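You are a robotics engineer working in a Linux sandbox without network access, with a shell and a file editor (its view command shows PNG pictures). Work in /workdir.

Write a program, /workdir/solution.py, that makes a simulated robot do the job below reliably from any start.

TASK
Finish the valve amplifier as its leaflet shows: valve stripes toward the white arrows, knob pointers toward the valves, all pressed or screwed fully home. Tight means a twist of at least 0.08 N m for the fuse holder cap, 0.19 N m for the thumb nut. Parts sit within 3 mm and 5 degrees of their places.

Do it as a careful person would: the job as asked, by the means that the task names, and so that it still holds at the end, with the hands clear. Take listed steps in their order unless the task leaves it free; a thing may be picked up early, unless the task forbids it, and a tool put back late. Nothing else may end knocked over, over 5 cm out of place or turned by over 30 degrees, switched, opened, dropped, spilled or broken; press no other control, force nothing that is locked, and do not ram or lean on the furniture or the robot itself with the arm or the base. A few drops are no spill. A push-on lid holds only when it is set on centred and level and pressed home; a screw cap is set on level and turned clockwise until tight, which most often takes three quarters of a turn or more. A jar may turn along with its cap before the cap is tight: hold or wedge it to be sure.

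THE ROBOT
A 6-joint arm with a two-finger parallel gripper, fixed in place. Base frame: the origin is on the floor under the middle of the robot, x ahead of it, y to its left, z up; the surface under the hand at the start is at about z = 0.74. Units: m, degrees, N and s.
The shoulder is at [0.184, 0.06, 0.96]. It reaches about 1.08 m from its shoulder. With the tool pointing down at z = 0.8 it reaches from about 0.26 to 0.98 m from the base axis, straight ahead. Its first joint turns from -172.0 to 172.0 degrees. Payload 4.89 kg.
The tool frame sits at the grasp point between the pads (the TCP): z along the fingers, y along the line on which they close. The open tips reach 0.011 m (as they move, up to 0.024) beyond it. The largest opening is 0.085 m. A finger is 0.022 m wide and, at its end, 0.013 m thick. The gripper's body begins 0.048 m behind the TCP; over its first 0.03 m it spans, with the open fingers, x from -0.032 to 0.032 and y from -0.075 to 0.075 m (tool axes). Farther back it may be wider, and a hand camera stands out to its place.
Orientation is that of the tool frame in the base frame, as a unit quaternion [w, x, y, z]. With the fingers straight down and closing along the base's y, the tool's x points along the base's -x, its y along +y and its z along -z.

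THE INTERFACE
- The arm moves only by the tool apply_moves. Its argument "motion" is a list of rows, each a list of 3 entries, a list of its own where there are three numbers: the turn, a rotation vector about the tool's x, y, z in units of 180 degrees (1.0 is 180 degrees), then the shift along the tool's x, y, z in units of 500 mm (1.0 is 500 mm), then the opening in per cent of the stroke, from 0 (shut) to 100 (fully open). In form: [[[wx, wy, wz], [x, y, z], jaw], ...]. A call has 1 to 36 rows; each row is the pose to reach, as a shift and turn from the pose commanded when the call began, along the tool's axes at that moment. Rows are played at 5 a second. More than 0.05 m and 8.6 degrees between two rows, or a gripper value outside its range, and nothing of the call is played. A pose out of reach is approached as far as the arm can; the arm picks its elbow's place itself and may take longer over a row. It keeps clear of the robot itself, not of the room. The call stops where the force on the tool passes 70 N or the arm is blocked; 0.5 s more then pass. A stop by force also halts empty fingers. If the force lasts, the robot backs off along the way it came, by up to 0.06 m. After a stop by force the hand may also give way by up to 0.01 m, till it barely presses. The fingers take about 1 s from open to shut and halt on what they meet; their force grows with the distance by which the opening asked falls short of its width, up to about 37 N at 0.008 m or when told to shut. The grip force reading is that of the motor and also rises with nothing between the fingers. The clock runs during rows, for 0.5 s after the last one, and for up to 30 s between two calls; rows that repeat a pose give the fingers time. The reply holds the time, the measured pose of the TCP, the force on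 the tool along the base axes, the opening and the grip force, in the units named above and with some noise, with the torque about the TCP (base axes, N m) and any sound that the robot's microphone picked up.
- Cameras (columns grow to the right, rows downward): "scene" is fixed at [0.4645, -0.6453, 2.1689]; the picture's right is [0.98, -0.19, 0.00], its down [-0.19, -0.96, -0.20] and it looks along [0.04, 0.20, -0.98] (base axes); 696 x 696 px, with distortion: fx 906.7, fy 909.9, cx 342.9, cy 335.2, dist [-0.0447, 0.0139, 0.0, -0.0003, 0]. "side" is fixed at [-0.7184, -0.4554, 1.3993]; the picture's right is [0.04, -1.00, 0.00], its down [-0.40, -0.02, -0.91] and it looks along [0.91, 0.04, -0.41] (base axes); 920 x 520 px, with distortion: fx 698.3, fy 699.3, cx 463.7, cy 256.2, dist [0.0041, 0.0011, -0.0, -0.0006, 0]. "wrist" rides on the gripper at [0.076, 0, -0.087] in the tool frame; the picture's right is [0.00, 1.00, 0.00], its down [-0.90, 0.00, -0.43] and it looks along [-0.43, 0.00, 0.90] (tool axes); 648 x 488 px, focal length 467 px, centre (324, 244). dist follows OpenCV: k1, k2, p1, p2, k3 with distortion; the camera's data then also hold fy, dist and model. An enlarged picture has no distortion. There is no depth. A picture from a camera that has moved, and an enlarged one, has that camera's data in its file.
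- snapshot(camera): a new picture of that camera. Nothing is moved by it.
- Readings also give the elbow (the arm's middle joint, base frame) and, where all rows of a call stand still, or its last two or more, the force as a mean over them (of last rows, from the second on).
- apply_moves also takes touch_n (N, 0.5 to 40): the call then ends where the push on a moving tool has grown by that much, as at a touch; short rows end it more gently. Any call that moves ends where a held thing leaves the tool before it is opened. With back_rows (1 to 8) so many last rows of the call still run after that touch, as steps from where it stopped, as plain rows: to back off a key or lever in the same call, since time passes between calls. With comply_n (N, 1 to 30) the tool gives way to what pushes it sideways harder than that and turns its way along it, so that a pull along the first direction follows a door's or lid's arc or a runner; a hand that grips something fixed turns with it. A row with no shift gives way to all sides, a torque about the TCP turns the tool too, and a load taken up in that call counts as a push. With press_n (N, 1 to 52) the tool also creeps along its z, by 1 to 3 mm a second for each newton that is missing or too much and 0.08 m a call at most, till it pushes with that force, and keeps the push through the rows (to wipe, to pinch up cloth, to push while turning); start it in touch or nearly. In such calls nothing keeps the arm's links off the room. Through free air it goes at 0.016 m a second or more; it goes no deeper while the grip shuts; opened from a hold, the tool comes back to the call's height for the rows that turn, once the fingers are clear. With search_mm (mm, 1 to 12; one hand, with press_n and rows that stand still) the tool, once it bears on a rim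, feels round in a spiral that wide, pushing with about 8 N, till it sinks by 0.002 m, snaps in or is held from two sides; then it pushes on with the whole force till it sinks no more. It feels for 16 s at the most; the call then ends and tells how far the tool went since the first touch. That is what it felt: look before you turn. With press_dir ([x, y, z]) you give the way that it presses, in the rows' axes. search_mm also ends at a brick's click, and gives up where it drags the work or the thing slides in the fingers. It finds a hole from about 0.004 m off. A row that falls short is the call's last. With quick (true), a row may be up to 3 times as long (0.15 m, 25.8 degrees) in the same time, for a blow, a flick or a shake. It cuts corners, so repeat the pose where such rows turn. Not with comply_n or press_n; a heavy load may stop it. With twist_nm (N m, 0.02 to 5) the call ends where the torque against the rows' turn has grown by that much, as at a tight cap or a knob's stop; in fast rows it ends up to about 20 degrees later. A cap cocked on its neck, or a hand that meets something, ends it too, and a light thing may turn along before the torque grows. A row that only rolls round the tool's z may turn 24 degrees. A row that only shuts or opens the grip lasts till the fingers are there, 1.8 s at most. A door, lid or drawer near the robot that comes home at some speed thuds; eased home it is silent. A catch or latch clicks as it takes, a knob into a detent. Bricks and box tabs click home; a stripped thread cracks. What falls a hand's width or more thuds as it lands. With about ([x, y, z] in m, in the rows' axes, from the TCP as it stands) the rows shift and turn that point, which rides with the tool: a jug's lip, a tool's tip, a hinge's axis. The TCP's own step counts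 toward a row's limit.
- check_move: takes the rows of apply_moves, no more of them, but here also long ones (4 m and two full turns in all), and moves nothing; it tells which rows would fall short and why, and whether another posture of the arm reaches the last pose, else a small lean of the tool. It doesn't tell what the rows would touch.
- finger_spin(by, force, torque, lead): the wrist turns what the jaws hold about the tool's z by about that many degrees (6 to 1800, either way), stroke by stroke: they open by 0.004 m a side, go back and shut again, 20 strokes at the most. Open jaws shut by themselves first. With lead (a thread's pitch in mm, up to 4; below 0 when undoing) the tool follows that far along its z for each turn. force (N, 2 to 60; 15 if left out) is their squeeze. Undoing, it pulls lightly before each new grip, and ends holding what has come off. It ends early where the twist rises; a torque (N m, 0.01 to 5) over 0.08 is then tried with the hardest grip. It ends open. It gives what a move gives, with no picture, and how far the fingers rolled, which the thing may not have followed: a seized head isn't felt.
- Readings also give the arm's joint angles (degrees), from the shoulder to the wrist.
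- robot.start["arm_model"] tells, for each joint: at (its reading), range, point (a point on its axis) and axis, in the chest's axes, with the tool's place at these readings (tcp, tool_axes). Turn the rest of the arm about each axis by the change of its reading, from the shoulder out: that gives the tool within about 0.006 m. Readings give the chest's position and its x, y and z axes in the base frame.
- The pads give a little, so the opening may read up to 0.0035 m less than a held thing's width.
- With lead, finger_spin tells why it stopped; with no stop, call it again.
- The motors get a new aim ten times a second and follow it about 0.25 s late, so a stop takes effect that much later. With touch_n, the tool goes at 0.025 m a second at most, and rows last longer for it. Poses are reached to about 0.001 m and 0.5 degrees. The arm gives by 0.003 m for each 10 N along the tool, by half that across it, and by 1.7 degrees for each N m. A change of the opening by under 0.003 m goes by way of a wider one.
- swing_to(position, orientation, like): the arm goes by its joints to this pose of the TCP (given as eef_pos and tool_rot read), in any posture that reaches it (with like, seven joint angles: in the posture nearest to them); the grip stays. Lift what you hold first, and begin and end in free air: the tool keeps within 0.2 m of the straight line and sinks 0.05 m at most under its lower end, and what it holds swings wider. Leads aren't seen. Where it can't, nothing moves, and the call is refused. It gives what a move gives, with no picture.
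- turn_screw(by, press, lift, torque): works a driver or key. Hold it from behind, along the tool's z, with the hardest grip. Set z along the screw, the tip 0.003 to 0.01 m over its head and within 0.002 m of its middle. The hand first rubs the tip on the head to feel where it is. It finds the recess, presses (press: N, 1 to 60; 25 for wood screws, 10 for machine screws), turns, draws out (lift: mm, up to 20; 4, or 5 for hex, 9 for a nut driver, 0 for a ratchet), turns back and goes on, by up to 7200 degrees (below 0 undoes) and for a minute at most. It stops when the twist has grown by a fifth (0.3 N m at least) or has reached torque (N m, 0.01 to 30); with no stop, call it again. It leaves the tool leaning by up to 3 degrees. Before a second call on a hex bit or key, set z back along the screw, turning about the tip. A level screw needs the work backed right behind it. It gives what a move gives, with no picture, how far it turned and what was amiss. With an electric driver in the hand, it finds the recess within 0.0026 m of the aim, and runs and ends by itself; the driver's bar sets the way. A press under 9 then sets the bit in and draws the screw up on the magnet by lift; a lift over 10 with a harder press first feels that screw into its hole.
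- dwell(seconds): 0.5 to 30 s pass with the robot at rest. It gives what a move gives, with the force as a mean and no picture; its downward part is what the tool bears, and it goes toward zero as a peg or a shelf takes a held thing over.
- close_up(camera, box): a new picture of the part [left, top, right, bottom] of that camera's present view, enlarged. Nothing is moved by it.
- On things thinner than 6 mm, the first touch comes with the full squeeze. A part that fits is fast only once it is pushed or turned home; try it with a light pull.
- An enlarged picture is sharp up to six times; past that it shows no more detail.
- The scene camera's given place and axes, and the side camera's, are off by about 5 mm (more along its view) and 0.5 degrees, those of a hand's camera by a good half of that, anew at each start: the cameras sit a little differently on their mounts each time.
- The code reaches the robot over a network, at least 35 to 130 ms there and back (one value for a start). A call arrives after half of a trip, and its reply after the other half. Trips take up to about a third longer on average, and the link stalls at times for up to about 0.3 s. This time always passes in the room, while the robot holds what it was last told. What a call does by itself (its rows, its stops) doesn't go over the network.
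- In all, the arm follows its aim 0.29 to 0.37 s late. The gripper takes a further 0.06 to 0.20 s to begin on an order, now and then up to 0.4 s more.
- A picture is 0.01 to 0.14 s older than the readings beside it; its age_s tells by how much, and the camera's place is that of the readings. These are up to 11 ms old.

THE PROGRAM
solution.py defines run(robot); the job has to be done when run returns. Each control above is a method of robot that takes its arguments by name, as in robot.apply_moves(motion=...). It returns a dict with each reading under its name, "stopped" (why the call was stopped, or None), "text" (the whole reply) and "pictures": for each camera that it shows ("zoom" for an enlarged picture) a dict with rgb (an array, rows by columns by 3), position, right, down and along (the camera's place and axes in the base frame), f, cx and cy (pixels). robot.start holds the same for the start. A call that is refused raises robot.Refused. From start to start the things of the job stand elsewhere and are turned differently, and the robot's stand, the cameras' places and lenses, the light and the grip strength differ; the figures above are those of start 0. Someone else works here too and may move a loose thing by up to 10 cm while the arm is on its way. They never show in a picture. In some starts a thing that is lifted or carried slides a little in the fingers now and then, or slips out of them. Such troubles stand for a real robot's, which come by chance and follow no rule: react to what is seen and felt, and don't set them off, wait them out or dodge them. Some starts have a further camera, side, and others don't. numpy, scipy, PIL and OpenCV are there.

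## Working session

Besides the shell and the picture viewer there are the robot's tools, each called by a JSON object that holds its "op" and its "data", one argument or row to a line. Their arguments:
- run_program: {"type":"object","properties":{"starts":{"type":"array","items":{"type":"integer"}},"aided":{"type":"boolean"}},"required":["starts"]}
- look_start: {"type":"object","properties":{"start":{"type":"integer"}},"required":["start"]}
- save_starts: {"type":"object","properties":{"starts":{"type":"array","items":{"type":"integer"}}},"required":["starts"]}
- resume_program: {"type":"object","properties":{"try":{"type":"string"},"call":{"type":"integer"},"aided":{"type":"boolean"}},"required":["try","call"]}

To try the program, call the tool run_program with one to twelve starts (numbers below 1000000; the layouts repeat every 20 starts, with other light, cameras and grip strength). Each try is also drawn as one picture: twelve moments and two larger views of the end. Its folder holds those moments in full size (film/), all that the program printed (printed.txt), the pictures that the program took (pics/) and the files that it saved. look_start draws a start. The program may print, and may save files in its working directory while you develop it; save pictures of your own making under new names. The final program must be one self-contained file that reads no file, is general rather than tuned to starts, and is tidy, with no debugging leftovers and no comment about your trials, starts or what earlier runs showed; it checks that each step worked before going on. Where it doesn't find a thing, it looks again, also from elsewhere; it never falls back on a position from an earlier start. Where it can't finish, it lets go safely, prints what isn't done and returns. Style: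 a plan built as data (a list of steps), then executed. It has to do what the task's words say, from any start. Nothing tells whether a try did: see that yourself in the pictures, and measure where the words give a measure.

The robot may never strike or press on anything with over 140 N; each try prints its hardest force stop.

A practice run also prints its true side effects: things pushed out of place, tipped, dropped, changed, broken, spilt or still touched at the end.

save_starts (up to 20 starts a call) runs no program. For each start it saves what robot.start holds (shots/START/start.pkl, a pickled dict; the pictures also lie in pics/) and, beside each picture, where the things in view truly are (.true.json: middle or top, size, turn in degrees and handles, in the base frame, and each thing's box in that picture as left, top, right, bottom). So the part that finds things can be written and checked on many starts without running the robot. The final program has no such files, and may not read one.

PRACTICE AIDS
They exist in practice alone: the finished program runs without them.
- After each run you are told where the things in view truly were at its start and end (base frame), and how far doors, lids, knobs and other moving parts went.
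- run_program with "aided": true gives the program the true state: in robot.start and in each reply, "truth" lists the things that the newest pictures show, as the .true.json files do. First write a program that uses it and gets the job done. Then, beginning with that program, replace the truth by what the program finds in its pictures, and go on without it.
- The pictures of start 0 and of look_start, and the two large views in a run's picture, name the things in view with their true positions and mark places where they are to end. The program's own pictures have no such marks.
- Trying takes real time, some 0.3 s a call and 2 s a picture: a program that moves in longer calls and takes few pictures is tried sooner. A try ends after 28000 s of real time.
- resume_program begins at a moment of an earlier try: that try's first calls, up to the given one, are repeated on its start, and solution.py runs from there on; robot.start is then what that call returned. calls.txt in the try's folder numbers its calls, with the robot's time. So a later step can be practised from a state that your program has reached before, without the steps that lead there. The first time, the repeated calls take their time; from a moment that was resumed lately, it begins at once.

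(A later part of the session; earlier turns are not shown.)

```bash
cd /workdir && ls && ls src dev && wc -l src/*.py && cat build.sh && cat src/a_base.py src/b_chassis.py
```

```text
__pycache__
build.sh
dev
pics
runs
shots
solution.py
src
start0
dev:
ba0.py
common.py
dbg.py
drops.py
ed.py
lib0.py
lib1.py
mont.py
moved.py
rims.py
sec.sh
show.py
slides.py
t_bias.py
t_cal.py
t_cap.py
t_grey.py
t_grey2.py
t_hand.py
t_hold.py
t_kind.py
t_leaf.py
t_leaf2.py
t_leaf3.py
t_mark.py
t_nut.py
t_room.py
t_side.py
t_spot.py
tri1.py
tri2.py
vis0.py
x3.npy
x_all.py
x_drop.py
x_gdrop.py
x_plain.py
x_probe.py
x_pull.py
x_push.py
x_screw.py
x_seat.py
x_survey.py

src:
a_base.py
b_chassis.py
c_parts.py
d_room.py
e_arm.py
f_bench.py
g_job.py
h_plan.py
  148 src/a_base.py
   85 src/b_chassis.py
  372 src/c_parts.py
   67 src/d_room.py
  223 src/e_arm.py
  209 src/f_bench.py
  485 src/g_job.py
   61 src/h_plan.py
 1650 total
#!/bin/bash
cd /workdir; cat src/*.py "$@" > solution.py; python3 -m py_compile solution.py && python3 -m pyflakes solution.py 2>/dev/null | grep -v "imported but\|redefinition" | head
"""Assembles the valve amplifier as its leaflet shows.

Lengths are in millimetres and angles in degrees. The chassis frame has its origin on the table
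under the middle socket, x along the row of sockets (left to right) and y toward the back.
A heading is the direction in which the hand camera looks while the fingers point down.
"""
import cv2
import numpy as np
from scipy import ndimage
from scipy.optimize import least_squares, minimize
from scipy.spatial.transform import Rotation

UP = np.array([0.0, 0.0, 1.0])
TABLE_GUESS = 740.0

DECK = 62.0
SOCKET_TOP = 76.0
SOCKETS = [(52.0 * k, 0.0) for k in range(-2, 3)]
SHAFTS = [(-130.0 + 52.0 * k, -57.0) for k in range(4)]
LAMP = (82.0, -57.0)
HOLDER = (135.0, -57.0)
POSTS = [(-150.0, 0.0), (150.0, 0.0)]
POST_SHOULDER = 186.0
POST_TOP = 203.0


class Trouble(Exception):
    """A step did not work."""


# ---------------------------------------------------------------- geometry

def wrap(angle):
    return (angle + 180.0) % 360.0 - 180.0


def rot_z(angle):
    c, s = np.cos(np.radians(angle)), np.sin(np.radians(angle))
    return np.array([[c, -s, 0.0], [s, c, 0.0], [0.0, 0.0, 1.0]])


def direction(angle):
    return rot_z(angle)[:, 0]


def bearing(vector):
    return float(np.degrees(np.arctan2(vector[1], vector[0])))


def pointing_down(heading, lean=0.0):
    """Tool axes for a heading; a positive lean turns the camera toward looking straight down."""
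    return rot_z(heading) @ np.diag([-1.0, 1.0, -1.0]) @ Rotation.from_euler('y', lean, degrees=True).as_matrix()


def at_height(point, z):
    return np.array([point[0], point[1], z], float)


def apart(a, b):
    return float(np.hypot(a[0] - b[0], a[1] - b[1]))


class Frame:
    """An upright frame: an origin and a turn about the vertical."""

    def __init__(self, origin, yaw):
        self.origin, self.yaw = np.array(origin, float), float(yaw)
        self.axes = rot_z(yaw)

    def world(self, x, y, z=0.0):
        return self.origin + np.stack(np.broadcast_arrays(x, y, z), -1) @ self.axes.T

    def local(self, points):
        return (np.asarray(points) - self.origin) @ self.axes


class View:
    """A picture with its camera. `mount` corrects the camera's given place (shift, then turn)."""

    def __init__(self, picture, mount=np.zeros(6)):
        self.picture = picture
        self.rgb = np.ascontiguousarray(picture['rgb'])
        u, _, v = np.linalg.svd(np.array([picture['right'], picture['down'], picture['along']]).T)
        self.given_axes = u @ v
        self.given_place = 1000.0 * np.array(picture['position'])
        self.focal = np.array([picture['f'], picture.get('fy') or picture['f']])
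        self.centre = np.array([picture['cx'], picture['cy']]) - 0.5
        self.dist = picture.get('dist')
        self.clear = np.ones(self.rgb.shape[:2], np.uint8)
        self.remount(mount)

    def remount(self, mount):
        self.place = self.given_place + self.given_axes @ mount[:3]
        self.axes = self.given_axes @ Rotation.from_rotvec(mount[3:6], degrees=True).as_matrix()

    def pixels(self, points):
        local = (np.asarray(points) - self.place) @ self.axes
        flat = local[..., :2] / np.maximum(local[..., 2:], 1e-3)
        if self.dist is not None:
            k1, k2, p1, p2, k3 = self.dist
            x, y = flat[..., 0], flat[..., 1]
            r = np.minimum(x * x + y * y, 1.0)
            gain = 1 + r * (k1 + r * (k2 + r * k3))
            flat = np.stack([x * gain + 2 * p1 * x * y + p2 * (r + 2 * x * x),
                             y * gain + p1 * (r + 2 * y * y) + 2 * p2 * x * y], -1)
        return flat * self.focal + self.centre

    def sees(self, points, margin=0.0):
        size = np.array(self.rgb.shape[1::-1]) - 1
        pixels = self.pixels(points)
        return ((pixels >= margin) & (pixels <= size - margin)).all(-1)

    def shows(self, points):
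        """Whether points are in the picture and not known to be covered."""
        pixels = np.clip(np.rint(self.pixels(points)), 0, np.array(self.clear.shape[::-1]) - 1).astype(int)
        return self.sees(points) & (self.clear[pixels[..., 1], pixels[..., 0]] > 0)

    def grain(self, point):
        """Millimetres to a pixel at that point."""
        return float((np.asarray(point) - self.place) @ self.axes[:, 2] / self.focal[0])

    def colours(self, points, image=None):
        """The picture's values at points in space, in an array of the points' shape."""
        image = self.rgb if image is None else image
        pixels = self.pixels(points).astype(np.float32)
        flat = pixels.reshape(-1, pixels.shape[-2], 2)
        values = cv2.remap(image, flat[..., 0], flat[..., 1], cv2.INTER_LINEAR, borderMode=cv2.BORDER_REPLICATE)
        return values.reshape(pixels.shape[:-1] + image.shape[2:]).astype(np.float32)

    def smoothed(self, point, blur):
        """The picture, blurred by that many millimetres at the point's distance."""
        sigma = max(blur / abs(self.grain(point)), 0.3)
        return cv2.GaussianBlur(self.rgb.astype(np.float32), (0, 0), sigma)


def grid(half_x, half_y, step):
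    nx, ny = int(round(half_x / step)), int(round(half_y / step))
    return np.meshgrid(np.arange(-nx, nx + 1) * step, np.arange(-ny, ny + 1) * step)


def peak(scores):
    """The highest score of a map and its place (column, row) from the map's middle, between cells."""
    row, col = np.unravel_index(np.argmax(scores), scores.shape)
    place = np.array([col - (scores.shape[1] - 1) / 2, row - (scores.shape[0] - 1) / 2])
    for k, line, i in ((0, scores[row], col), (1, scores[:, col], row)):
        if 0 < i < len(line) - 1:
            place[k] += 0.5 * (line[i + 1] - line[i - 1]) / max(2 * line[i] - line[i - 1] - line[i + 1], 1e-9)
    return float(scores[row, col]), place


# ---------------------------------------------------------------- finding the chassis

PIN_HOLES = 8.67 * np.array([direction(22.5 + 45.0 * k) for k in range(8)])


def deck_pattern(x, y):
    """The bare chassis from above."""
    image = np.empty(x.shape + (3,), np.float32)
    image[:] = (130, 135, 125)
    image[(abs(x) < 180) & (y > -89) & (y < 101)] = (55, 95, 110)
    image[(abs(x) < 170) & (y > -87) & (y < -35)] = (225, 215, 175)
    image[(y > 49) & (y < 101) & (((x > -150) & (x < -50)) | ((x > 45) & (x < 150)))] = (25, 25, 25)
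    for sx, sy in SOCKETS:
        image[np.hypot(x - sx, y - sy) < 16] = (205, 205, 195)
    return cv2.GaussianBlur(image, (0, 0), 0.8)


def spot_chassis(view):
    """How well the chassis is matched anywhere on the table, and its rough frame."""
    step, level = 5.0, TABLE_GUESS + DECK + 5
    middle = view.place + view.axes[:, 2] * (level - view.place[2]) / view.axes[2, 2]
    image = view.smoothed(middle, 2.5)
    pattern = deck_pattern(*grid(190, 110, step))
    x, y = grid(750, 750, step)

    def match(yaw):
        frame = Frame(middle, yaw)
        points = frame.world(x, y)
        plan = view.colours(points, image)
        seen = view.sees(points)
        plan[~seen] = np.median(plan[seen], 0)
        plan += np.random.default_rng(0).normal(0, 3, plan.shape).astype(np.float32)
        score, place = peak(cv2.matchTemplate(plan, pattern, cv2.TM_CCOEFF_NORMED))
        return score, yaw, frame.world(*(place * step), TABLE_GUESS - level)

    _, yaw, _ = max((match(yaw) for yaw in range(0, 360, 8)), key=lambda m: m[0])
    score, yaw, origin = max((match(yaw + turn) for turn in range(-5, 6)), key=lambda m: m[0])
    return score, Frame(origin, wrap(yaw))


def pin_holes(view, chassis, reach):
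    """Pin holes of the empty sockets: their places on the chassis and in the picture."""
    step = 0.25
    x, y = grid(13, 13, step)
    pattern = np.ones(x.shape, np.float32)
    for hole in PIN_HOLES:
        pattern -= np.clip((1.4 - np.hypot(x - hole[0], y - hole[1])) / 0.5 + 0.5, 0, 1)
    ring = ((np.hypot(x, y) > 6.5) & (np.hypot(x, y) < 13)).astype(np.float32)
    wide_x, wide_y = grid(13 + reach, 13 + reach, step)
    near_x, near_y = grid(2.5, 2.5, step)
    near = np.hypot(near_x, near_y)
    places, pixels = [], []
    for sx, sy in SOCKETS:
        if not view.sees(chassis.world(sx + x[::104, ::104], sy + y[::104, ::104], SOCKET_TOP)).all():
            continue
        grey = view.colours(chassis.world(sx + wide_x, sy + wide_y, SOCKET_TOP)).mean(2)
        score, place = peak(np.nan_to_num(cv2.matchTemplate(grey, pattern, cv2.TM_CCOEFF_NORMED, mask=ring), posinf=0))
        if score < 0.62:
            continue
        for hole in PIN_HOLES:
            spot = np.array([sx, sy]) + place * step + hole[:2]
            for _ in range(3):
                patch = view.colours(chassis.world(spot[0] + near_x, spot[1] + near_y, SOCKET_TOP)).mean(2)
                light, dark = np.median(patch[(near > 2.0) & (near < 2.5)]), patch[near < 0.8].min()
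                weight = np.clip((light - patch) / max(light - dark, 1.0) - 0.3, 0, 0.4) * (near < 2.25) + 1e-9
                spot += np.array([(weight * near_x).sum(), (weight * near_y).sum()]) / weight.sum()
            places.append((sx + hole[0], sy + hole[1], SOCKET_TOP))
            pixels.append(view.pixels(chassis.world(*spot, SOCKET_TOP)))
    return np.reshape(places, (-1, 3)), np.reshape(pixels, (-1, 2))


def adjust(views, sightings, chassis):
    """The chassis frame and the camera's mount that fit all sightings, and the misfit in millimetres."""
    def misfit(values):
        frame, errors = Frame(values[6:9], values[9]), []
        for view, (places, pixels) in zip(views, sightings):
            view.remount(values[:6])
            errors.append(((view.pixels(frame.world(*places.T)) - pixels) * view.grain(chassis.origin)).ravel())
        return np.concatenate(errors + [values[:3] * 0.05, values[3:6] * 0.5, [(values[8] - TABLE_GUESS) * 0.02]])

    fit = least_squares(misfit, np.r_[np.zeros(6), chassis.origin, chassis.yaw], x_scale='jac', loss='soft_l1', f_scale=0.3)
    error = float(np.sqrt(np.mean(misfit(fit.x) ** 2)))
    return Frame(fit.x[6:9], fit.x[9]), fit.x[:6], error
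```

```bash
cd /workdir && cat src/c_parts.py
```

```text
# ---------------------------------------------------------------- finding the parts

class Kind:
    """A kind of round part.

    outline: (radius, height) of the rings that make its silhouette.
    rims: (radius, height, share) of further visible edges; share is the part of the ring that shows.
    tint: ranges of brightness, redness and yellowness.
    """

    def __init__(self, name, radius, height, outline=(), rims=(), tint=None):
        self.name, self.radius, self.height = name, radius, height
        self.outline, self.rims, self.tint = outline, rims, tint


KNOB_OUTLINE = ((11.9, 1.1), (11.6, 16.5), (10.3, 19.0))
RED_KNOB = Kind('red knob', 12.0, 19.0, KNOB_OUTLINE, tint=((-9, 9), (0.55, 9), (-0.25, 0.3)))
BLACK_KNOB = Kind('black knob', 12.0, 19.0, KNOB_OUTLINE, tint=((-9, -0.55), (-0.15, 0.15), (-0.2, 0.1)))
JEWEL = Kind('lamp jewel', 10.0, 20.0, ((9.5, 4.2), (9.5, 12.2), (8.9, 14.5), (5.1, 19.0)), tint=((-9, 9), (-9, -0.6), (0.2, 9)))
CAP = Kind('fuse holder cap', 11.0, 29.0, ((10.8, 0.9), (10.75, 27.85), (9.4, 29.0)), tint=((-9, 9), (0.17, 0.58), (0.05, 0.5)))
NUT = Kind('thumb nut', 13.0, 15.0, ((12.65, 5.1), (12.65, 14.65)), ((3.25, 14.65, 1.0),), tint=((-9, 9), (0.0, 0.55), (0.52, 9)))
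CAN = Kind('shield can', 19.0, 84.0, rims=((18.2, 84.0, 1.0), (8.0, 83.7, 1.0), (19.2, 83.0, 0.5)), tint=((-9, 9), (-0.15, 0.18), (-0.25, 0.15)))
SHORT_VALVE = Kind('short valve', 15.0, 64.0, rims=((15.0, 1.7, 0.45), (14.95, 16.7, 0.5), (11.45, 25.2, 0.65)))
TALL_VALVE = Kind('tall valve', 16.0, 86.0, rims=((16.0, 1.5, 0.45), (15.95, 20.4, 0.5), (11.45, 29.1, 0.7)))
RECTIFIER = Kind('rectifier valve', 21.0, 98.0, rims=((16.6, 1.7, 0.45), (16.55, 20.4, 0.5), (11.45, 29.1, 0.7)))
GUARD = Kind('valve guard', 27.0, 14.0)
FUSE = Kind('fuse', 3.0, 32.0, ((3.1, 25.0), (3.0, 31.5)), ((2.6, 32.0, 1.0),))
BARE_FUSE = Kind('fuse', 3.0, 32.0, rims=((2.9, 0.0, 0.45), (2.9, -0.2, 0.45), (2.85, 6.25, 0.4), (2.85, 25.0, 0.4), (2.6, 31.8, 1.0)))


def tints(rgb, grey):
    """Log brightness, redness and yellowness of colours, against the table's grey."""
    logs = np.log((rgb + 6.0) / (grey + 6.0))
    return logs.mean(-1), logs[..., 0] - logs[..., 1], logs[..., 1] - logs[..., 2]


def table_grey(view):
    """The colour of the table: the commonest one that is neither dark nor vivid."""
    rgb = view.rgb[::4, ::4].reshape(-1, 3).astype(np.float32)
    high = rgb.max(1)
    rgb = rgb[(high >= 0.55 * np.percentile(high, 75)) & (high < 250)]
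    hues = np.stack(tints(rgb, np.ones(3))[1:], 1)
    counts, reds, yellows = np.histogram2d(*hues.T, bins=30, range=((-0.25, 0.35), (-0.15, 0.45)))
    red, yellow = np.unravel_index(np.argmax(ndimage.gaussian_filter(counts, 1.0, mode='constant')), counts.shape)
    near = np.hypot(*(hues - [reds[red] + 0.01, yellows[yellow] + 0.01]).T) < 0.06
    return np.median(rgb[near], 0) if near.any() else np.full(3, 130.0, np.float32)


def likeness(rgb, grey, tint):
    """From 0 to 1, how well colours lie within a tint's ranges."""
    result = 1.0
    for value, (low, high), soft in zip(tints(rgb, grey), tint, (0.25, 0.1, 0.1)):
        result = result * np.clip(np.minimum(value - low, high - value) / soft + 0.5, 0, 1)
    return result.astype(np.float32)


def ring_kernel(inner, outer, step, wave=None):
    x, y = grid(outer + step, outer + step, step)
    radius = np.hypot(x, y)
    kernel = np.clip(np.minimum(radius - inner, outer - radius) / step + 0.5, 0, 1)
    kernel /= kernel.sum()
    return (kernel if wave is None else kernel * wave(2 * np.arctan2(y, x))).astype(np.float32)


def round_edges(plan, radius, step):
    """For each cell of a plan view, how well edges follow a circle around it (up to 1)."""
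    logs = np.log(plan + 6.0)
    dx, dy = (cv2.Sobel(logs, cv2.CV_32F, *axis) / (8 * step) for axis in ((1, 0), (0, 1)))
    xx, yy, xy = (dx * dx).mean(2), (dy * dy).mean(2), (dx * dy).mean(2)
    power = xx + yy + 0.015 ** 2
    return sum(cv2.filter2D(part / power, -1, ring_kernel(radius - 1.2, radius + 1.2, step, wave))
               for part, wave in ((xx - yy, np.cos), (2 * xy, np.sin)))


def evidence(view, kind, frame, x, y, step):
    """For each spot of a grid on the table, how much it looks as if the part stood there."""
    image = view.smoothed(frame.origin, 0.5)
    grey = table_grey(view)
    match = likeness(image, grey, kind.tint)
    top = view.colours(frame.world(x, y, kind.height - 1), image)
    if kind is CAN:
        rings = [round_edges(top, radius, step) for radius in (18.5, 8.0)]
        plain = cv2.filter2D(view.colours(frame.world(x, y, kind.height), match), -1, ring_kernel(0, 17, step))
        return np.sqrt(np.clip(rings[0], 0, 1) * np.clip(rings[1], 0, 1)) * 1.6 * plain
    levels = [view.colours(frame.world(x, y, share * kind.height), match) for share in (0.25, 0.5, 0.85)]
    inside = cv2.filter2D(np.mean(levels, 0), -1, ring_kernel(-1, 0.8 * kind.radius, step))
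    around = cv2.filter2D(levels[1], -1, ring_kernel(kind.radius + 4, kind.radius + 11, step))
    if kind is BLACK_KNOB:
        rim = cv2.filter2D(view.colours(frame.world(x, y, kind.height - 2), match), -1, ring_kernel(9.5, 12.0, step))
        neutral = cv2.filter2D(likeness(top, grey, CAN.tint), -1, ring_kernel(-1, 9, step))
        shape = np.clip(round_edges(top, 11.5, step) / 0.55, 0, 1)
        return (np.maximum(inside, 0.5 * (rim + shape)) - around) * neutral * (0.5 + 0.5 * shape)
    return inside - 1.3 * around


def cover(view, corners):
    """Marks what lies behind a convex body as unseen."""
    ahead = (corners - view.place) @ view.axes[:, 2] > 20
    if ahead.sum() >= 3:
        pixels = np.clip(view.pixels(corners[ahead]), -3e4, 3e4).astype(np.int32)
        cv2.fillConvexPoly(view.clear, cv2.convexHull(pixels), 0)


def box_corners(low, high):
    return np.array(np.meshgrid(*zip(low, high))).reshape(3, -1).T


def candidates(views, kind, frame, half_x, half_y):
    """Likely places of a part around the frame's origin, the best first, as (score, place)."""
    step = 1.0 if kind in (CAN, BLACK_KNOB) else 2.0
    x, y = grid(half_x, half_y, step)
    middle = frame.world(x, y, 0.9 * kind.height)
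    total, weight = 0.0, 0.0
    for view in views:
        seen = cv2.filter2D(view.shows(middle).astype(np.float32), -1, ring_kernel(-1, kind.radius, step)) ** 3
        total, weight = total + seen * evidence(view, kind, frame, x, y, step), weight + seen
    score = total / (weight + 0.12)
    rows, cols = np.nonzero((score == ndimage.maximum_filter(score, int(24 / step) + 1)) & (score > 0.3))
    return sorted(((float(score[r, c]), frame.world(x[r, c], y[r, c])) for r, c in zip(rows, cols)), key=lambda c: -c[0])


def ring_points(base, axes, radius, height, angles):
    angles = np.radians(angles)
    return base + np.stack(np.broadcast_arrays(radius * np.cos(angles), radius * np.sin(angles), height), -1) @ axes.T


def contour(view, kind, base, axes):
    """Points along the edges that the part shows to the camera, and a second point a little farther along each."""
    points, onward = [], []
    if kind.outline:
        cloud = np.vstack([ring_points(base, axes, r, z, np.arange(0, 360, 7.5)) for r, z in kind.outline])
        loop = cloud[cv2.convexHull(view.pixels(cloud).astype(np.float32), returnPoints=False)[:, 0]]
        loop = np.vstack([loop, loop[:1]])
        run = np.r_[0, np.cumsum(np.linalg.norm(np.diff(view.pixels(loop), axis=0), axis=1))]
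        for shift, store in ((0.0, points), (0.003, onward)):
            marks = (np.arange(80) / 80 + shift) * run[-1]
            store.append(np.stack([np.interp(marks, run, loop[:, k]) for k in range(3)], -1))
    facing = bearing((view.place - base) @ axes)
    for radius, height, share in kind.rims:
        angles = facing + np.linspace(-180, 180, int(50 * share), endpoint=False) * share
        points.append(ring_points(base, axes, radius, height, angles))
        onward.append(ring_points(base, axes, radius, height, angles + 1))
    return np.vstack(points), np.vstack(onward)


def edge_fit(view, points, onward, ways, reach, doubt=(0.0, 0.0)):
    """Shifts a set of edge points along two ways until they lie on the picture's edges.

    Gives the strength of the edges (0 to 1) and the shift. `reach` is the farthest shift, one for both
    ways or one for each; `doubt` is the strength that each millimetre along a way has to gain.
    """
    along = view.pixels(onward) - view.pixels(points)
    normals = (along[:, ::-1] * [1, -1] / np.linalg.norm(along, axis=1, keepdims=True)).astype(np.float32)
    shown = view.shows(points)
    if shown.mean() < 0.3:
        return 0.0, np.zeros(3)
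    points, normals = points[shown], normals[shown]
    grain = view.grain(points.mean(0))

    def search(start, span, step, blur):
        image = np.log(view.smoothed(points.mean(0), max(blur, 0.6 * grain)) + 10.0)
        cells = np.stack(grid(*np.broadcast_to(span, 2), step), -1)
        shifts = start + cells.reshape(-1, 2)
        pixels = view.pixels(points + (shifts @ ways[:2])[:, None]).astype(np.float32)
        gap = normals * np.float32(max(1.5 * blur / grain, 1.0))
        near, far = (cv2.remap(image, *np.moveaxis(pixels + side * gap, -1, 0), cv2.INTER_LINEAR,
                               borderMode=cv2.BORDER_REPLICATE) for side in (-1, 1))
        contrast = np.sqrt(((near - far) ** 2).mean(-1))
        score, place = peak(((contrast / (contrast + 0.2)).mean(1) - abs(shifts) @ doubt).reshape(cells.shape[:2]))
        return score, start + step * place

    starts = (search(np.zeros(2), reach, 0.5, 0.45)[1], np.zeros(2))
    score, shift = max((search(start, np.minimum(reach, 0.8), 0.1, 0.2) for start in starts), key=lambda found: found[0])
    return score + abs(shift) @ doubt, shift @ ways[:2]


def pinpoint(view, kind, base, reach=4.0):
    """The exact place of a part that stands near `base`, and the strength of its edges."""
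    score, shift = edge_fit(view, *contour(view, kind, base, np.eye(3)), np.eye(3), reach)
    return score, base + shift


def match_plan(view, image, pattern, half_x, half_y, around, reach, height, turns, step):
    """Searches a flat pattern at a height, near a frame. Gives the score and the pattern's frame."""
    template = cv2.GaussianBlur(pattern(*grid(half_x, half_y, step)).astype(np.float32), (0, 0), 0.7)
    image = cv2.GaussianBlur(image, (0, 0), 0.4 * step / view.grain(around.origin))
    x, y = grid(half_x + reach, half_y + reach, step)
    best = (-1.0, around)
    for turn in turns:
        frame = Frame(around.origin, around.yaw + turn)
        points = frame.world(x, y, height)
        plan, shown = view.colours(points, image), view.shows(points)
        if shown.any():
            plan[~shown] = np.median(plan[shown])
            plan += np.random.default_rng(0).normal(0, 0.04, plan.shape).astype(np.float32)
            score, place = peak(cv2.matchTemplate(plan, template, cv2.TM_CCOEFF_NORMED))
            best = max(best, (score, Frame(frame.world(*(place * step)), frame.yaw)), key=lambda m: m[0])
    return best


def fit_frame(view, frame, points, onward, reach=5.0):
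    """Moves and turns a frame a little until each half of its edges lies on the picture's edges."""
    shown = view.shows(frame.world(*points.T))
    points, onward = points[shown], onward[shown]
    if len(points) < 20 or np.ptp(points[:, 0]) < 30:
        return 0.0, frame
    left = points[:, 0] < points[:, 0].mean()
    for span in (reach, 1.0):
        ends, shifts, scores = [], [], []
        for half in (left, ~left):
            score, shift = edge_fit(view, frame.world(*points[half].T), frame.world(*onward[half].T), frame.axes.T, span)
            ends.append(points[half, 0].mean())
            shifts.append(shift @ frame.axes)
            scores.append(score)
        slope = (shifts[1][1] - shifts[0][1]) / (ends[1] - ends[0])
        along = np.average([shifts[0][0], shifts[1][0]], weights=np.square(scores) + 1e-6)
        frame = Frame(frame.world(along, shifts[0][1] - slope * ends[0]), frame.yaw + np.degrees(slope))
    return min(scores), frame


def line_points(*segments):
    """Edge points along straight segments, each with a point a little farther along."""
    points, onward = [], []
    for start, end in np.array(segments, float):
        count = max(int(np.linalg.norm(end - start) / 4), 2)
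        marks = start + (np.arange(count)[:, None] + 0.5) / count * (end - start)
        points.append(marks)
        onward.append(marks + 0.01 * (end - start))
    return np.vstack(points), np.vstack(onward)


RACK_TOP = 20.0
RACK_SPAN = (-183.0, 142.0)
RACK_SEATS = (-112.0, -56.0, 0.0, 56.0, 112.0)
RACK_FUSE = -164.0


RACK_TINT = ((-1.1, 0.1), (-0.12, 0.12), (-0.25, -0.05))
RACK_EDGES = line_points(*[((RACK_SPAN[0], y, RACK_TOP), (RACK_SPAN[1], y, RACK_TOP)) for y in (-30, 30)],
                         *[((x, -30, RACK_TOP), (x, 30, RACK_TOP)) for x in RACK_SPAN for _ in range(3)])


def rack_pattern(x, y):
    image = np.where((x > RACK_SPAN[0]) & (x < RACK_SPAN[1]) & (abs(y) < 30), 1.0, 0.0)
    for seat in RACK_SEATS:
        image[np.hypot(x - seat, y) < 20] = 0.35
    return image


def find_rack(view, around):
    """The rack's frame: its origin is under the middle valve, its x points away from the fuse."""
    image = likeness(view.smoothed(around.origin, 1.0), table_grey(view), RACK_TINT)
    score, frame = match_plan(view, image, rack_pattern, 200, 42, around, 200, RACK_TOP, range(-45, 46, 3), 4.0)
    score, frame = match_plan(view, image, rack_pattern, 200, 42, frame, 8, RACK_TOP, np.arange(-2, 2.1, 0.5), 2.0)
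    return score, fit_frame(view, frame, *RACK_EDGES)[1]


def valve_kind(views, base):
    """Tells a valve by the colour of its base."""
    samples = []
    for view in views:
        facing = bearing(view.place - base) + np.arange(-50, 51, 10)
        points = np.stack([ring_points(base, np.eye(3), 15.0, z, facing) for z in (5, 9, 13)])
        if view.shows(points).all():
            samples.append([np.median(value) for value in tints(view.colours(points), table_grey(view))])
    if not samples:
        return None
    _, red, yellow = np.mean(samples, 0)
    return SHORT_VALVE if red > 0.4 else RECTIFIER if red + yellow > 0.17 else TALL_VALVE


def ridge(values, gap):
    """By how much each column stands out from those `gap` to either side, in most rows."""
    sides = np.maximum(np.roll(values, gap, 1), np.roll(values, -gap, 1))
    return ndimage.gaussian_filter1d(np.median(values - sides, 0), gap / 4, mode='wrap')


def mark_angle(profile, values, gap):
    """The strength and the middle, in degrees, of the light mark that a profile shows."""
    top = int(np.argmax(profile))
    near = np.arange(-gap, gap + 1)
    light = np.median(values[:, (top + near) % 360], 0)
    light = light - np.linspace(light[0], light[-1], len(light))
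    weight = np.clip(light / max(light.max(), 1e-6) - 0.25, 0, 0.5) + 1e-9
    return float(profile[top]), top + float(weight @ near / weight.sum())


def stripe(view, kind, base, axes=np.eye(3)):
    """The strength and the direction, in the given axes, of the white stripe on a valve's base."""
    angles = np.arange(360.0)
    points = np.stack([ring_points(base, axes, kind.rims[0][0] + 0.2, z, angles) for z in np.linspace(4, 15, 9)])
    values = np.log(view.colours(points, view.smoothed(base, 0.2)).min(-1) + 15.0)
    facing = abs(wrap(angles - bearing((view.place - base) @ axes))) < 73
    return mark_angle(ridge(values, 11) * (facing & view.shows(points).all(0)), values, 11)


def pointer(view, base, axes=np.eye(3)):
    """The strength and the direction, in the given axes, of the white line on a knob."""
    image = view.smoothed(base, 0.15)
    points = np.stack([ring_points(base, axes, r, 19.1, np.arange(360.0)) for r in np.linspace(5.5, 9.5, 9)])
    values = np.log(view.colours(points, image).min(-1) + 15.0)
    strength, angle = mark_angle(ridge(values, 18), values, 18)
    across, along = np.meshgrid(np.linspace(-2.2, 2.2, 45), np.linspace(3.5, 9.3, 15))
    strip = base + np.stack([along, across, np.full_like(along, 19.1)], -1) @ (axes @ rot_z(angle)).T
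    light = view.colours(strip, image).min(-1)
    light -= np.linspace(light[:, :4].mean(1), light[:, -4:].mean(1), 45, axis=1)
    weight = np.clip(light / np.maximum(light.max(1, keepdims=True), 1.0) - 0.3, 0, 0.4) + 1e-9
    slope = np.polyfit(along[:, 0], (weight * across).sum(1) / weight.sum(1), 1)[0]
    return strength, angle + float(np.clip(np.degrees(slope), -6, 6))


GUARD_TOP = 14.0
GUARD_SLOTS = np.arange(-120.0, 121.0, 16.0)
GUARD_EDGES = line_points(*[((x + side, -15, GUARD_TOP), (x + side, 15, GUARD_TOP)) for x in GUARD_SLOTS for side in (-3, 3)],
                          *[((x - 2.5, y, GUARD_TOP), (x + 2.5, y, GUARD_TOP)) for x in GUARD_SLOTS for y in (-17, 17)],
                          *[((-165, y, GUARD_TOP), (165, y, GUARD_TOP)) for y in (-27, 27)])


def guard_pattern(x, y):
    image = np.where((abs(x) < 168) & (abs(y) < 27), 0.35, 0.0)
    image[(abs(x) < 124) & (abs(abs(x) % 16 - 8) < 3) & (abs(y) < 17)] = -0.9
    image[np.hypot(abs(x) - 150, y) < 3.8] = -0.9
    return image


def find_guard(view, around, reach, turns):
    image = np.log(view.rgb.mean(2, dtype=np.float32) + 10.0)
    _, frame = match_plan(view, image, guard_pattern, 180, 38, around, reach, GUARD_TOP, turns, 2.0)
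    score, frame = match_plan(view, image, guard_pattern, 180, 38, frame, 20, GUARD_TOP, np.arange(-2, 2.1, 0.5), 1.0)
    return score, fit_frame(view, frame, *GUARD_EDGES)[1]


LEAFLET_LEAN = 30.0


def leaflet_points(x, s):
    """Points of the leaflet in its own frame; s runs up the sheet."""
    return np.stack(np.broadcast_arrays(x, s * np.sin(np.radians(LEAFLET_LEAN)), s * np.cos(np.radians(LEAFLET_LEAN))), -1)


def find_leaflet(views, chassis):
    """The frame of the leaflet's lower edge, from its white margin and its two large dark pictures."""
    x, s = (a.ravel() for a in np.meshgrid(np.arange(-224.0, 225.0, 14.0), np.r_[-18.0, -4.0, np.arange(4.0, 100.0, 13.0)]))
    shade = np.where((abs(x) < 210) & (s > 0), 1.0, 0.3)
    shade[(x > 68) & (x < 192) & (s > 12) & (s < 76)] = -0.6
    shade[(abs(x + 20) < 45) & (s > 18) & (s < 76)] = -0.6
    sheet = leaflet_points(x, np.maximum(s, 0)) + np.minimum(s, 0)[:, None] * [0, 1, 0]
    images = [np.log(view.smoothed(chassis.world(0, 250), 5.0).mean(2) + 10.0) for view in views]

    def best(around, reach_x, reach_y, step, turns):
        found = []
        for turn in turns:
            origins = around.world(*(a.ravel() for a in grid(reach_x, reach_y, step)))
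            points = origins[:, None] + sheet @ rot_z(around.yaw + turn).T
            total = 0.0
            for view, image in zip(views, images):
                shown = view.shows(points)
                count = shown.sum(1, keepdims=True) + 1e-6
                a, b = ((v - (v * shown).sum(1, keepdims=True) / count) * shown for v in (view.colours(points, image), shade))
                total = total + (a * b).sum(1) / np.sqrt((a * a).sum(1) * (b * b).sum(1) + 1.0) * np.sqrt(count[:, 0] / len(x))
            found.append((total.max(), Frame(origins[np.argmax(total)], around.yaw + turn)))
        return max(found, key=lambda f: f[0])

    _, frame = best(Frame(chassis.world(0, 280), chassis.yaw), 240, 135, 15.0, range(-36, 37, 4))
    return best(frame, 15, 15, 3.0, range(-4, 5))


ARROW_EDGES = [((x + side * 5.1, -33.1, DECK), (x, -20.8, DECK)) for x, _ in SOCKETS for side in (-1, 1)]
PANEL_EDGES = line_points(*[((-168, y, DECK), (168, y, DECK)) for y in (-87.15, -34.95)],
                          *[((x, -86, DECK), (x, -36, DECK)) for x in (-170.1, 170.1) for _ in range(2)], *ARROW_EDGES * 2)
```

```bash
cd /workdir && cat src/d_room.py src/e_arm.py
```

```text
# ---------------------------------------------------------------- room for the hand

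CAMERA_PLACE = np.array([76.2, 0.0, -86.7])
CAMERA_LEAN = 25.45


def tip_length(width):
    """How far the finger tips reach beyond the TCP at an opening."""
    return np.sqrt(57.15 ** 2 - (width / 2 - 4.9) ** 2) - 32.5


def hand_slabs(width, opening):
    """The hand as boxes: least x, greatest x, half of y, and the underside's height over the TCP."""
    tip = tip_length(width)
    return np.array([(-11, 11, opening / 2 + 13, -tip), (-13, 13, opening / 2 + 22, 24 - tip),
                     (-14, 14, opening / 2 + 31, 36 - tip), (-8, 8, min(opening / 2 + 38, 77), 35 - tip),
                     (-18, 18, 75, 34), (-30, 30, 32, 52), (-37, 37, 30, 82), (-55, -30, 22, 82), (30, 100, 17, 78)])


def clearance(columns, tcp, heading, width, opening):
    """The least gap between the hand and upright columns (x, y, radius, top) on its way down to the TCP's place."""
    columns = columns[np.hypot(*(columns[:, :2] - tcp[:2]).T) < 150]
    if not len(columns):
        return 50.0
    x, y = ((columns[:, :2] - tcp[:2]) @ pointing_down(heading)[:2, :2]).T
    low, high, half, under = hand_slabs(width, opening).T[:, :, None]
    dx, dy = np.maximum(low - x, x - high), abs(y) - half
    aside = np.hypot(np.maximum(dx, 0), np.maximum(dy, 0)) + np.minimum(np.maximum(dx, dy), 0) - columns[:, 2]
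    return float(np.maximum(aside, tcp[2] + under - columns[:, 3]).min())


def in_sight(columns, tcp, heading, target):
    """Whether the hand camera has a free line to the target."""
    line = np.linspace(tcp + pointing_down(heading) @ CAMERA_PLACE, target, 30)[:, None]
    columns = columns[np.hypot(*(columns[:, :2] - tcp[:2]).T) < 100]
    return not ((np.linalg.norm(line[..., :2] - columns[:, :2], axis=2) < columns[:, 2] + 10) & (line[..., 2] < columns[:, 3])).any()


def block(frame, left, right, front, back, top):
    """A box as many thin columns."""
    x, y = (a.ravel() for a in np.meshgrid(np.linspace(left, right, int((right - left) / 6) + 2),
                                           np.linspace(front, back, int((back - front) / 6) + 2)))
    points = frame.world(x, y, top)
    return np.c_[points[:, :2], np.zeros(len(x)), points[:, 2]]


def part_columns(kind, base):
    tiers = {SHORT_VALVE: ((15, 58), (10, 64)), TALL_VALVE: ((16, 80), (10, 86)),
             RECTIFIER: ((21, 66), (17, 78), (14, 98))}.get(kind, ((kind.radius + 0.5, kind.height),))
    return np.array([(base[0], base[1], radius, base[2] + top) for radius, top in tiers])


def chassis_columns(chassis):
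    fixtures = ([(*xy, 16, SOCKET_TOP) for xy in SOCKETS] + [(*xy, 6, 76) for xy in SHAFTS + [LAMP]]
                + [(*xy, 6, POST_SHOULDER) for xy in POSTS] + [(*xy, 3, POST_TOP) for xy in POSTS]
                + [(*HOLDER, 10, 81), (-8, 69, 16, 107)] + [(128, y, 6, 62) for y in (-92, -98, -104)])
    x, y, radius, top = np.array(fixtures, float).T
    tops = chassis.world(x, y, top)
    return np.vstack([np.c_[tops[:, :2], radius, tops[:, 2]], block(chassis, -180, 180, -89, 101, DECK),
                      block(chassis, -152, -48, 47, 103, 112), block(chassis, 38, 157, 47, 103, 112)])


def leaflet_columns(leaflet):
    points = leaflet.world(*leaflet_points(*(a.ravel() for a in np.meshgrid(np.arange(-210, 211, 10), np.arange(5, 300, 10)))).T)
    return np.c_[points[:, :2], np.full(len(points), 5.0), points[:, 2]]


# ---------------------------------------------------------------- the arm

STROKE = 85.0
WRIST_LIMIT = 165.0
ARM_LENGTH, WRIST_LENGTH, WRIST_ASIDE, WRIST_AHEAD = 820.0, 242.0, 134.0, 100.0
EASE = np.array([16.0, 10.0, 7.0, 5.0, 4.0, 3.0, 2.0, 1.0, 0.0])


def cover_fingers(view, place, axes, width):
    tip = tip_length(width)
    for side in (-1, 1):
        pad = box_corners((-11.5, width / 2 - 0.3, tip - 38), (11.5, width / 2 + 8, tip + 0.5))
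        link = box_corners((-16, width / 2 - 0.3, tip - 62), (16, width / 2 + 32, tip - 40))
        cover(view, place + (np.vstack([pad, link]) * [1, side, 1]) @ axes.T)


class Arm:
    """Moves the tool to poses of the base frame and takes pictures with the hand camera."""

    def __init__(self, robot):
        self.robot = robot
        self.mount = np.zeros(6)
        self.bias = np.zeros(3)
        self.offsets = []
        self.heard = ''
        self.read(robot.start)
        self.jaw = min(self.width, STROKE)
        self.resume()
        model = robot.start['arm_model']
        chest = np.array(robot.start['chest axes']).T
        self.pivot = 1000.0 * (robot.start['chest position'] + chest @ model['point'][0])

    def spare_reach(self, place, axes):
        """How far the elbow is from being stretched out with the tool at this pose."""
        wrist = place - WRIST_LENGTH * axes[:, 2] - self.pivot
        outward = np.sqrt(max(wrist[0] ** 2 + wrist[1] ** 2 - WRIST_ASIDE ** 2, 0.0)) - WRIST_AHEAD
        return ARM_LENGTH - np.hypot(outward, wrist[2])

    def within_reach(self, place, axes):
        """The place, drawn toward the robot as far as that is needed."""
        place = np.array(place, float)
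        for _ in range(60):
            if self.spare_reach(place, axes) > 10:
                break
            place -= 5 * direction(bearing(place - self.pivot))
        return place

    def read(self, reply):
        self.reply = reply
        w, x, y, z = reply['tool_rot']
        self.axes = Rotation.from_quat([x, y, z, w]).as_matrix()
        self.place = 1000.0 * np.array(reply['eef_pos']) - self.bias
        self.force = np.array(reply['contact_force'])
        self.twist = reply['wrist_torque'][2]
        self.roll = reply['joint angles'][-1]
        self.width = 1000.0 * reply['gripper_width']
        lines = reply.get('text', '').splitlines()
        self.stopped = reply.get('stopped') or ' '.join(line for line in lines if line.startswith('out of reach'))
        self.slipped = 'left the tool' in self.stopped
        self.heard += ''.join(line + ' ' for line in lines if line.startswith('heard'))

    def resume(self):
        """Takes the measured pose as the commanded one."""
        self.aim, self.aim_axes = self.place.copy(), self.axes.copy()

    def wrist_turn(self, place, heading):
        """The last joint's angle at such a pose, not wrapped beyond what the shortest turn gives."""
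        swing = wrap(bearing(place - self.pivot) - bearing(self.place - self.pivot))
        return wrap(self.roll + swing - (heading - self.heading))

    def allows(self, place, heading):
        return abs(self.wrist_turn(place, heading)) < WRIST_LIMIT

    @property
    def upright(self):
        """The hand's axes with z up and x along the heading."""
        return self.axes * [-1, 1, -1]

    @property
    def heading(self):
        return bearing(self.aim_axes[:, 1]) - 90.0

    @property
    def lean(self):
        return float(np.degrees(np.arcsin(self.aim_axes[2, 0])))

    def play(self, poses, **options):
        """Runs through poses (place, axes), in as many calls as they need. False if a call was stopped."""
        for first in range(0, len(poses), 36):
            part = poses[first:first + 36]
            rows = [[list(Rotation.from_matrix(self.aim_axes.T @ axes).as_rotvec() / np.pi),
                     list(self.aim_axes.T @ (place - self.aim) / 500.0),
                     float(np.clip(100.0 * self.jaw / STROKE, 0.0, 100.0))] for place, axes in part]
            self.read(self.robot.apply_moves(motion=rows, **options))
            if self.stopped:
                self.resume()
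                if self.slipped:
                    raise Trouble('the part slipped out of the fingers')
                return False
            self.aim, self.aim_axes = part[-1]
        return True

    def route(self, stops, step=45.0, ease=True):
        """Poses along straight lines through stops (place, heading, lean), easing into the last."""
        poses = []
        here = np.r_[self.aim, 0.0, self.lean]
        for k, (place, heading, lean) in enumerate(stops):
            swing = wrap(bearing(place - self.pivot) - bearing(self.place - self.pivot))
            there = np.r_[place, self.roll + swing - self.wrist_turn(place, heading), lean]
            length = np.linalg.norm(there[:3] - here[:3])
            tail = EASE[EASE < length] / length if ease and k == len(stops) - 1 and length > 2 else np.zeros(1)
            count = int(max(1, np.ceil(length / step), np.ceil(np.linalg.norm(there[3:] - here[3:]) / 8.0)))
            if length < 0.01 and np.allclose(there, here, atol=0.01) and k < len(stops) - 1:
                continue
            for j, share in enumerate(np.r_[np.arange(1, count + 1) / count * (1 - tail[0]), 1 - tail[1:]]):
                turn = here[3:] + (there[3:] - here[3:]) * min((j + 1) / count, 1.0)
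                poses.append((here[:3] + share * (there[:3] - here[:3]), pointing_down(self.heading + turn[0], turn[1])))
            here = there
        return poses

    def move(self, place=None, heading=None, lean=0.0, step=45.0, ease=True, **options):
        stop = (self.aim if place is None else np.array(place, float), self.heading if heading is None else heading, lean)
        return self.play(self.route([stop], step, ease), **options)

    def climb(self, place, heading, lean, level):
        """Stops from a place up to a level: straight up as far as the arm reaches, then drawn inward."""
        axes = pointing_down(heading, lean)
        top = at_height(place, level)
        while top[2] > place[2] and self.spare_reach(top, axes) < 10:
            top[2] -= 5
        return [(top, heading, lean), (self.within_reach(at_height(place, level), axes), heading, lean)]

    def travel(self, place, heading, lean=0.0, level=None, ease=True):
        """Up to a safe level, across, and down to the place, where the tool comes to rest."""
        level = max(level, place[2])
        stops = self.climb(self.aim, self.heading, self.lean, level) if self.aim[2] < level - 1 else []
        if place[2] < level - 1:
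            stops += self.climb(place, heading, lean, level)[::-1]
        poses = self.route(stops + [(np.array(place, float), heading, lean)], ease=ease)
        if not self.play(poses if ease else poses + poses[-1:] * 3):
            raise Trouble('the arm was stopped on its way: ' + self.stopped)

    def feel(self, place, force, step=4.0, beyond=0.0, way=-UP):
        """Goes straight down to a place, and that far beyond it, until something resists with that force.

        A stop short of the place is tried again, as long as that gains ground. Gives the way that is left.
        """
        axes = self.aim_axes
        left = np.inf
        for _ in range(6):
            length = (place - self.aim) @ way
            start, span = place - length * way, max(length + beyond, 0.0)
            count = int(np.ceil(span / step)) + 1
            free = self.play([(start + way * span * k / count, axes) for k in range(1, count + 1)], touch_n=force)
            before, left = left, (place - self.place) @ way
            if free or left < 1.5 or before - left < 0.5:
                break
        return left

    def settle(self, place, heading, within=0.55):
        """Nudges the tool until it reads the pose."""
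        axes = pointing_down(heading)
        for _ in range(6):
            error = place - self.place
            turn = Rotation.from_matrix(axes @ self.axes.T).as_rotvec(degrees=True)
            if abs(error[:2]).max() < within and abs(error[2]) < 1.1 and abs(turn).max() < 0.6:
                break
            nudge = Rotation.from_rotvec(np.clip(0.6 * turn * (abs(turn) > 0.3), -4, 4), degrees=True).as_matrix()
            self.play([(self.aim + np.clip(0.6 * error, -10, 10), nudge @ self.aim_axes)])
        self.aim, self.aim_axes = np.array(place, float), axes

    def set_jaw(self, width, rows=1):
        self.jaw = width
        return self.play([(self.aim, self.aim_axes)] * rows)

    def search(self, force):
        """Feels round in a spiral until the held part sinks into its fitting."""
        self.play([(self.aim, self.aim_axes)] * 2, press_n=force, search_mm=5.0)
        self.resume()

    def turn(self, angle, step, sink=0.0, **options):
        """Turns the tool clockwise while it sinks by that much. False if it was stopped."""
        shares = np.linspace(0, 1, int(np.ceil(angle / step)) + 1)[1:]
        return self.play([(self.aim - UP * sink * k, pointing_down(self.heading - angle * k)) for k in shares], **options)

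    def look(self, box=None):
        """A picture of the hand camera, enlarged if a box is given."""
        if box is None:
            picture = self.robot.snapshot(camera='wrist')['pictures']['wrist']
        else:
            picture = self.robot.close_up(camera='wrist', box=[int(v) for v in box])['pictures']['zoom']
        self.offsets.append((self.axes, 1000.0 * (np.array(self.reply['eef_pos']) - picture['position'])))
        view = View(picture, self.mount)
        cover_fingers(view, self.place, self.axes, self.width)
        return view

    def look_at(self, middle, radius):
        """An enlarged picture of a ball in space."""
        lens = self.robot.start['pictures']['wrist']
        local = (middle - self.place) @ self.axes - CAMERA_PLACE
        down, right, along = Rotation.from_euler('y', CAMERA_LEAN, degrees=True).apply(local) * [-1, 1, 1]
        size = np.array(lens['rgb'].shape[1::-1])
        half = size * np.clip(lens['f'] * radius / along / size[1], 0.1, 0.5)
        centre = np.clip(lens['f'] * np.array([right, down]) / along + [lens['cx'], lens['cy']], half, size - half)
        return self.look(np.r_[centre - half, centre + half])

    def learn_bias(self):
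        """The pose reading has a small fixed offset against the camera's place; turning the tool reveals it."""
        rows = np.vstack([np.hstack([np.eye(3), -axes]) for axes, _ in self.offsets] + [0.05 * np.eye(6)])
        values = np.concatenate([offset + axes @ CAMERA_PLACE for axes, offset in self.offsets] + [np.zeros(6)])
        bias = np.linalg.lstsq(rows, values, rcond=None)[0][:3]
        self.aim = self.aim + self.bias - bias
        self.bias = bias
        self.read(self.reply)


def viewpoint(target, heading, lean, distance):
    """The tool's place from which the hand camera has the target in its middle at that distance."""
    axes = pointing_down(heading, lean)
    sight = axes @ [-np.sin(np.radians(CAMERA_LEAN)), 0.0, np.cos(np.radians(CAMERA_LEAN))]
    return np.asarray(target) - distance * sight - axes @ CAMERA_PLACE
```

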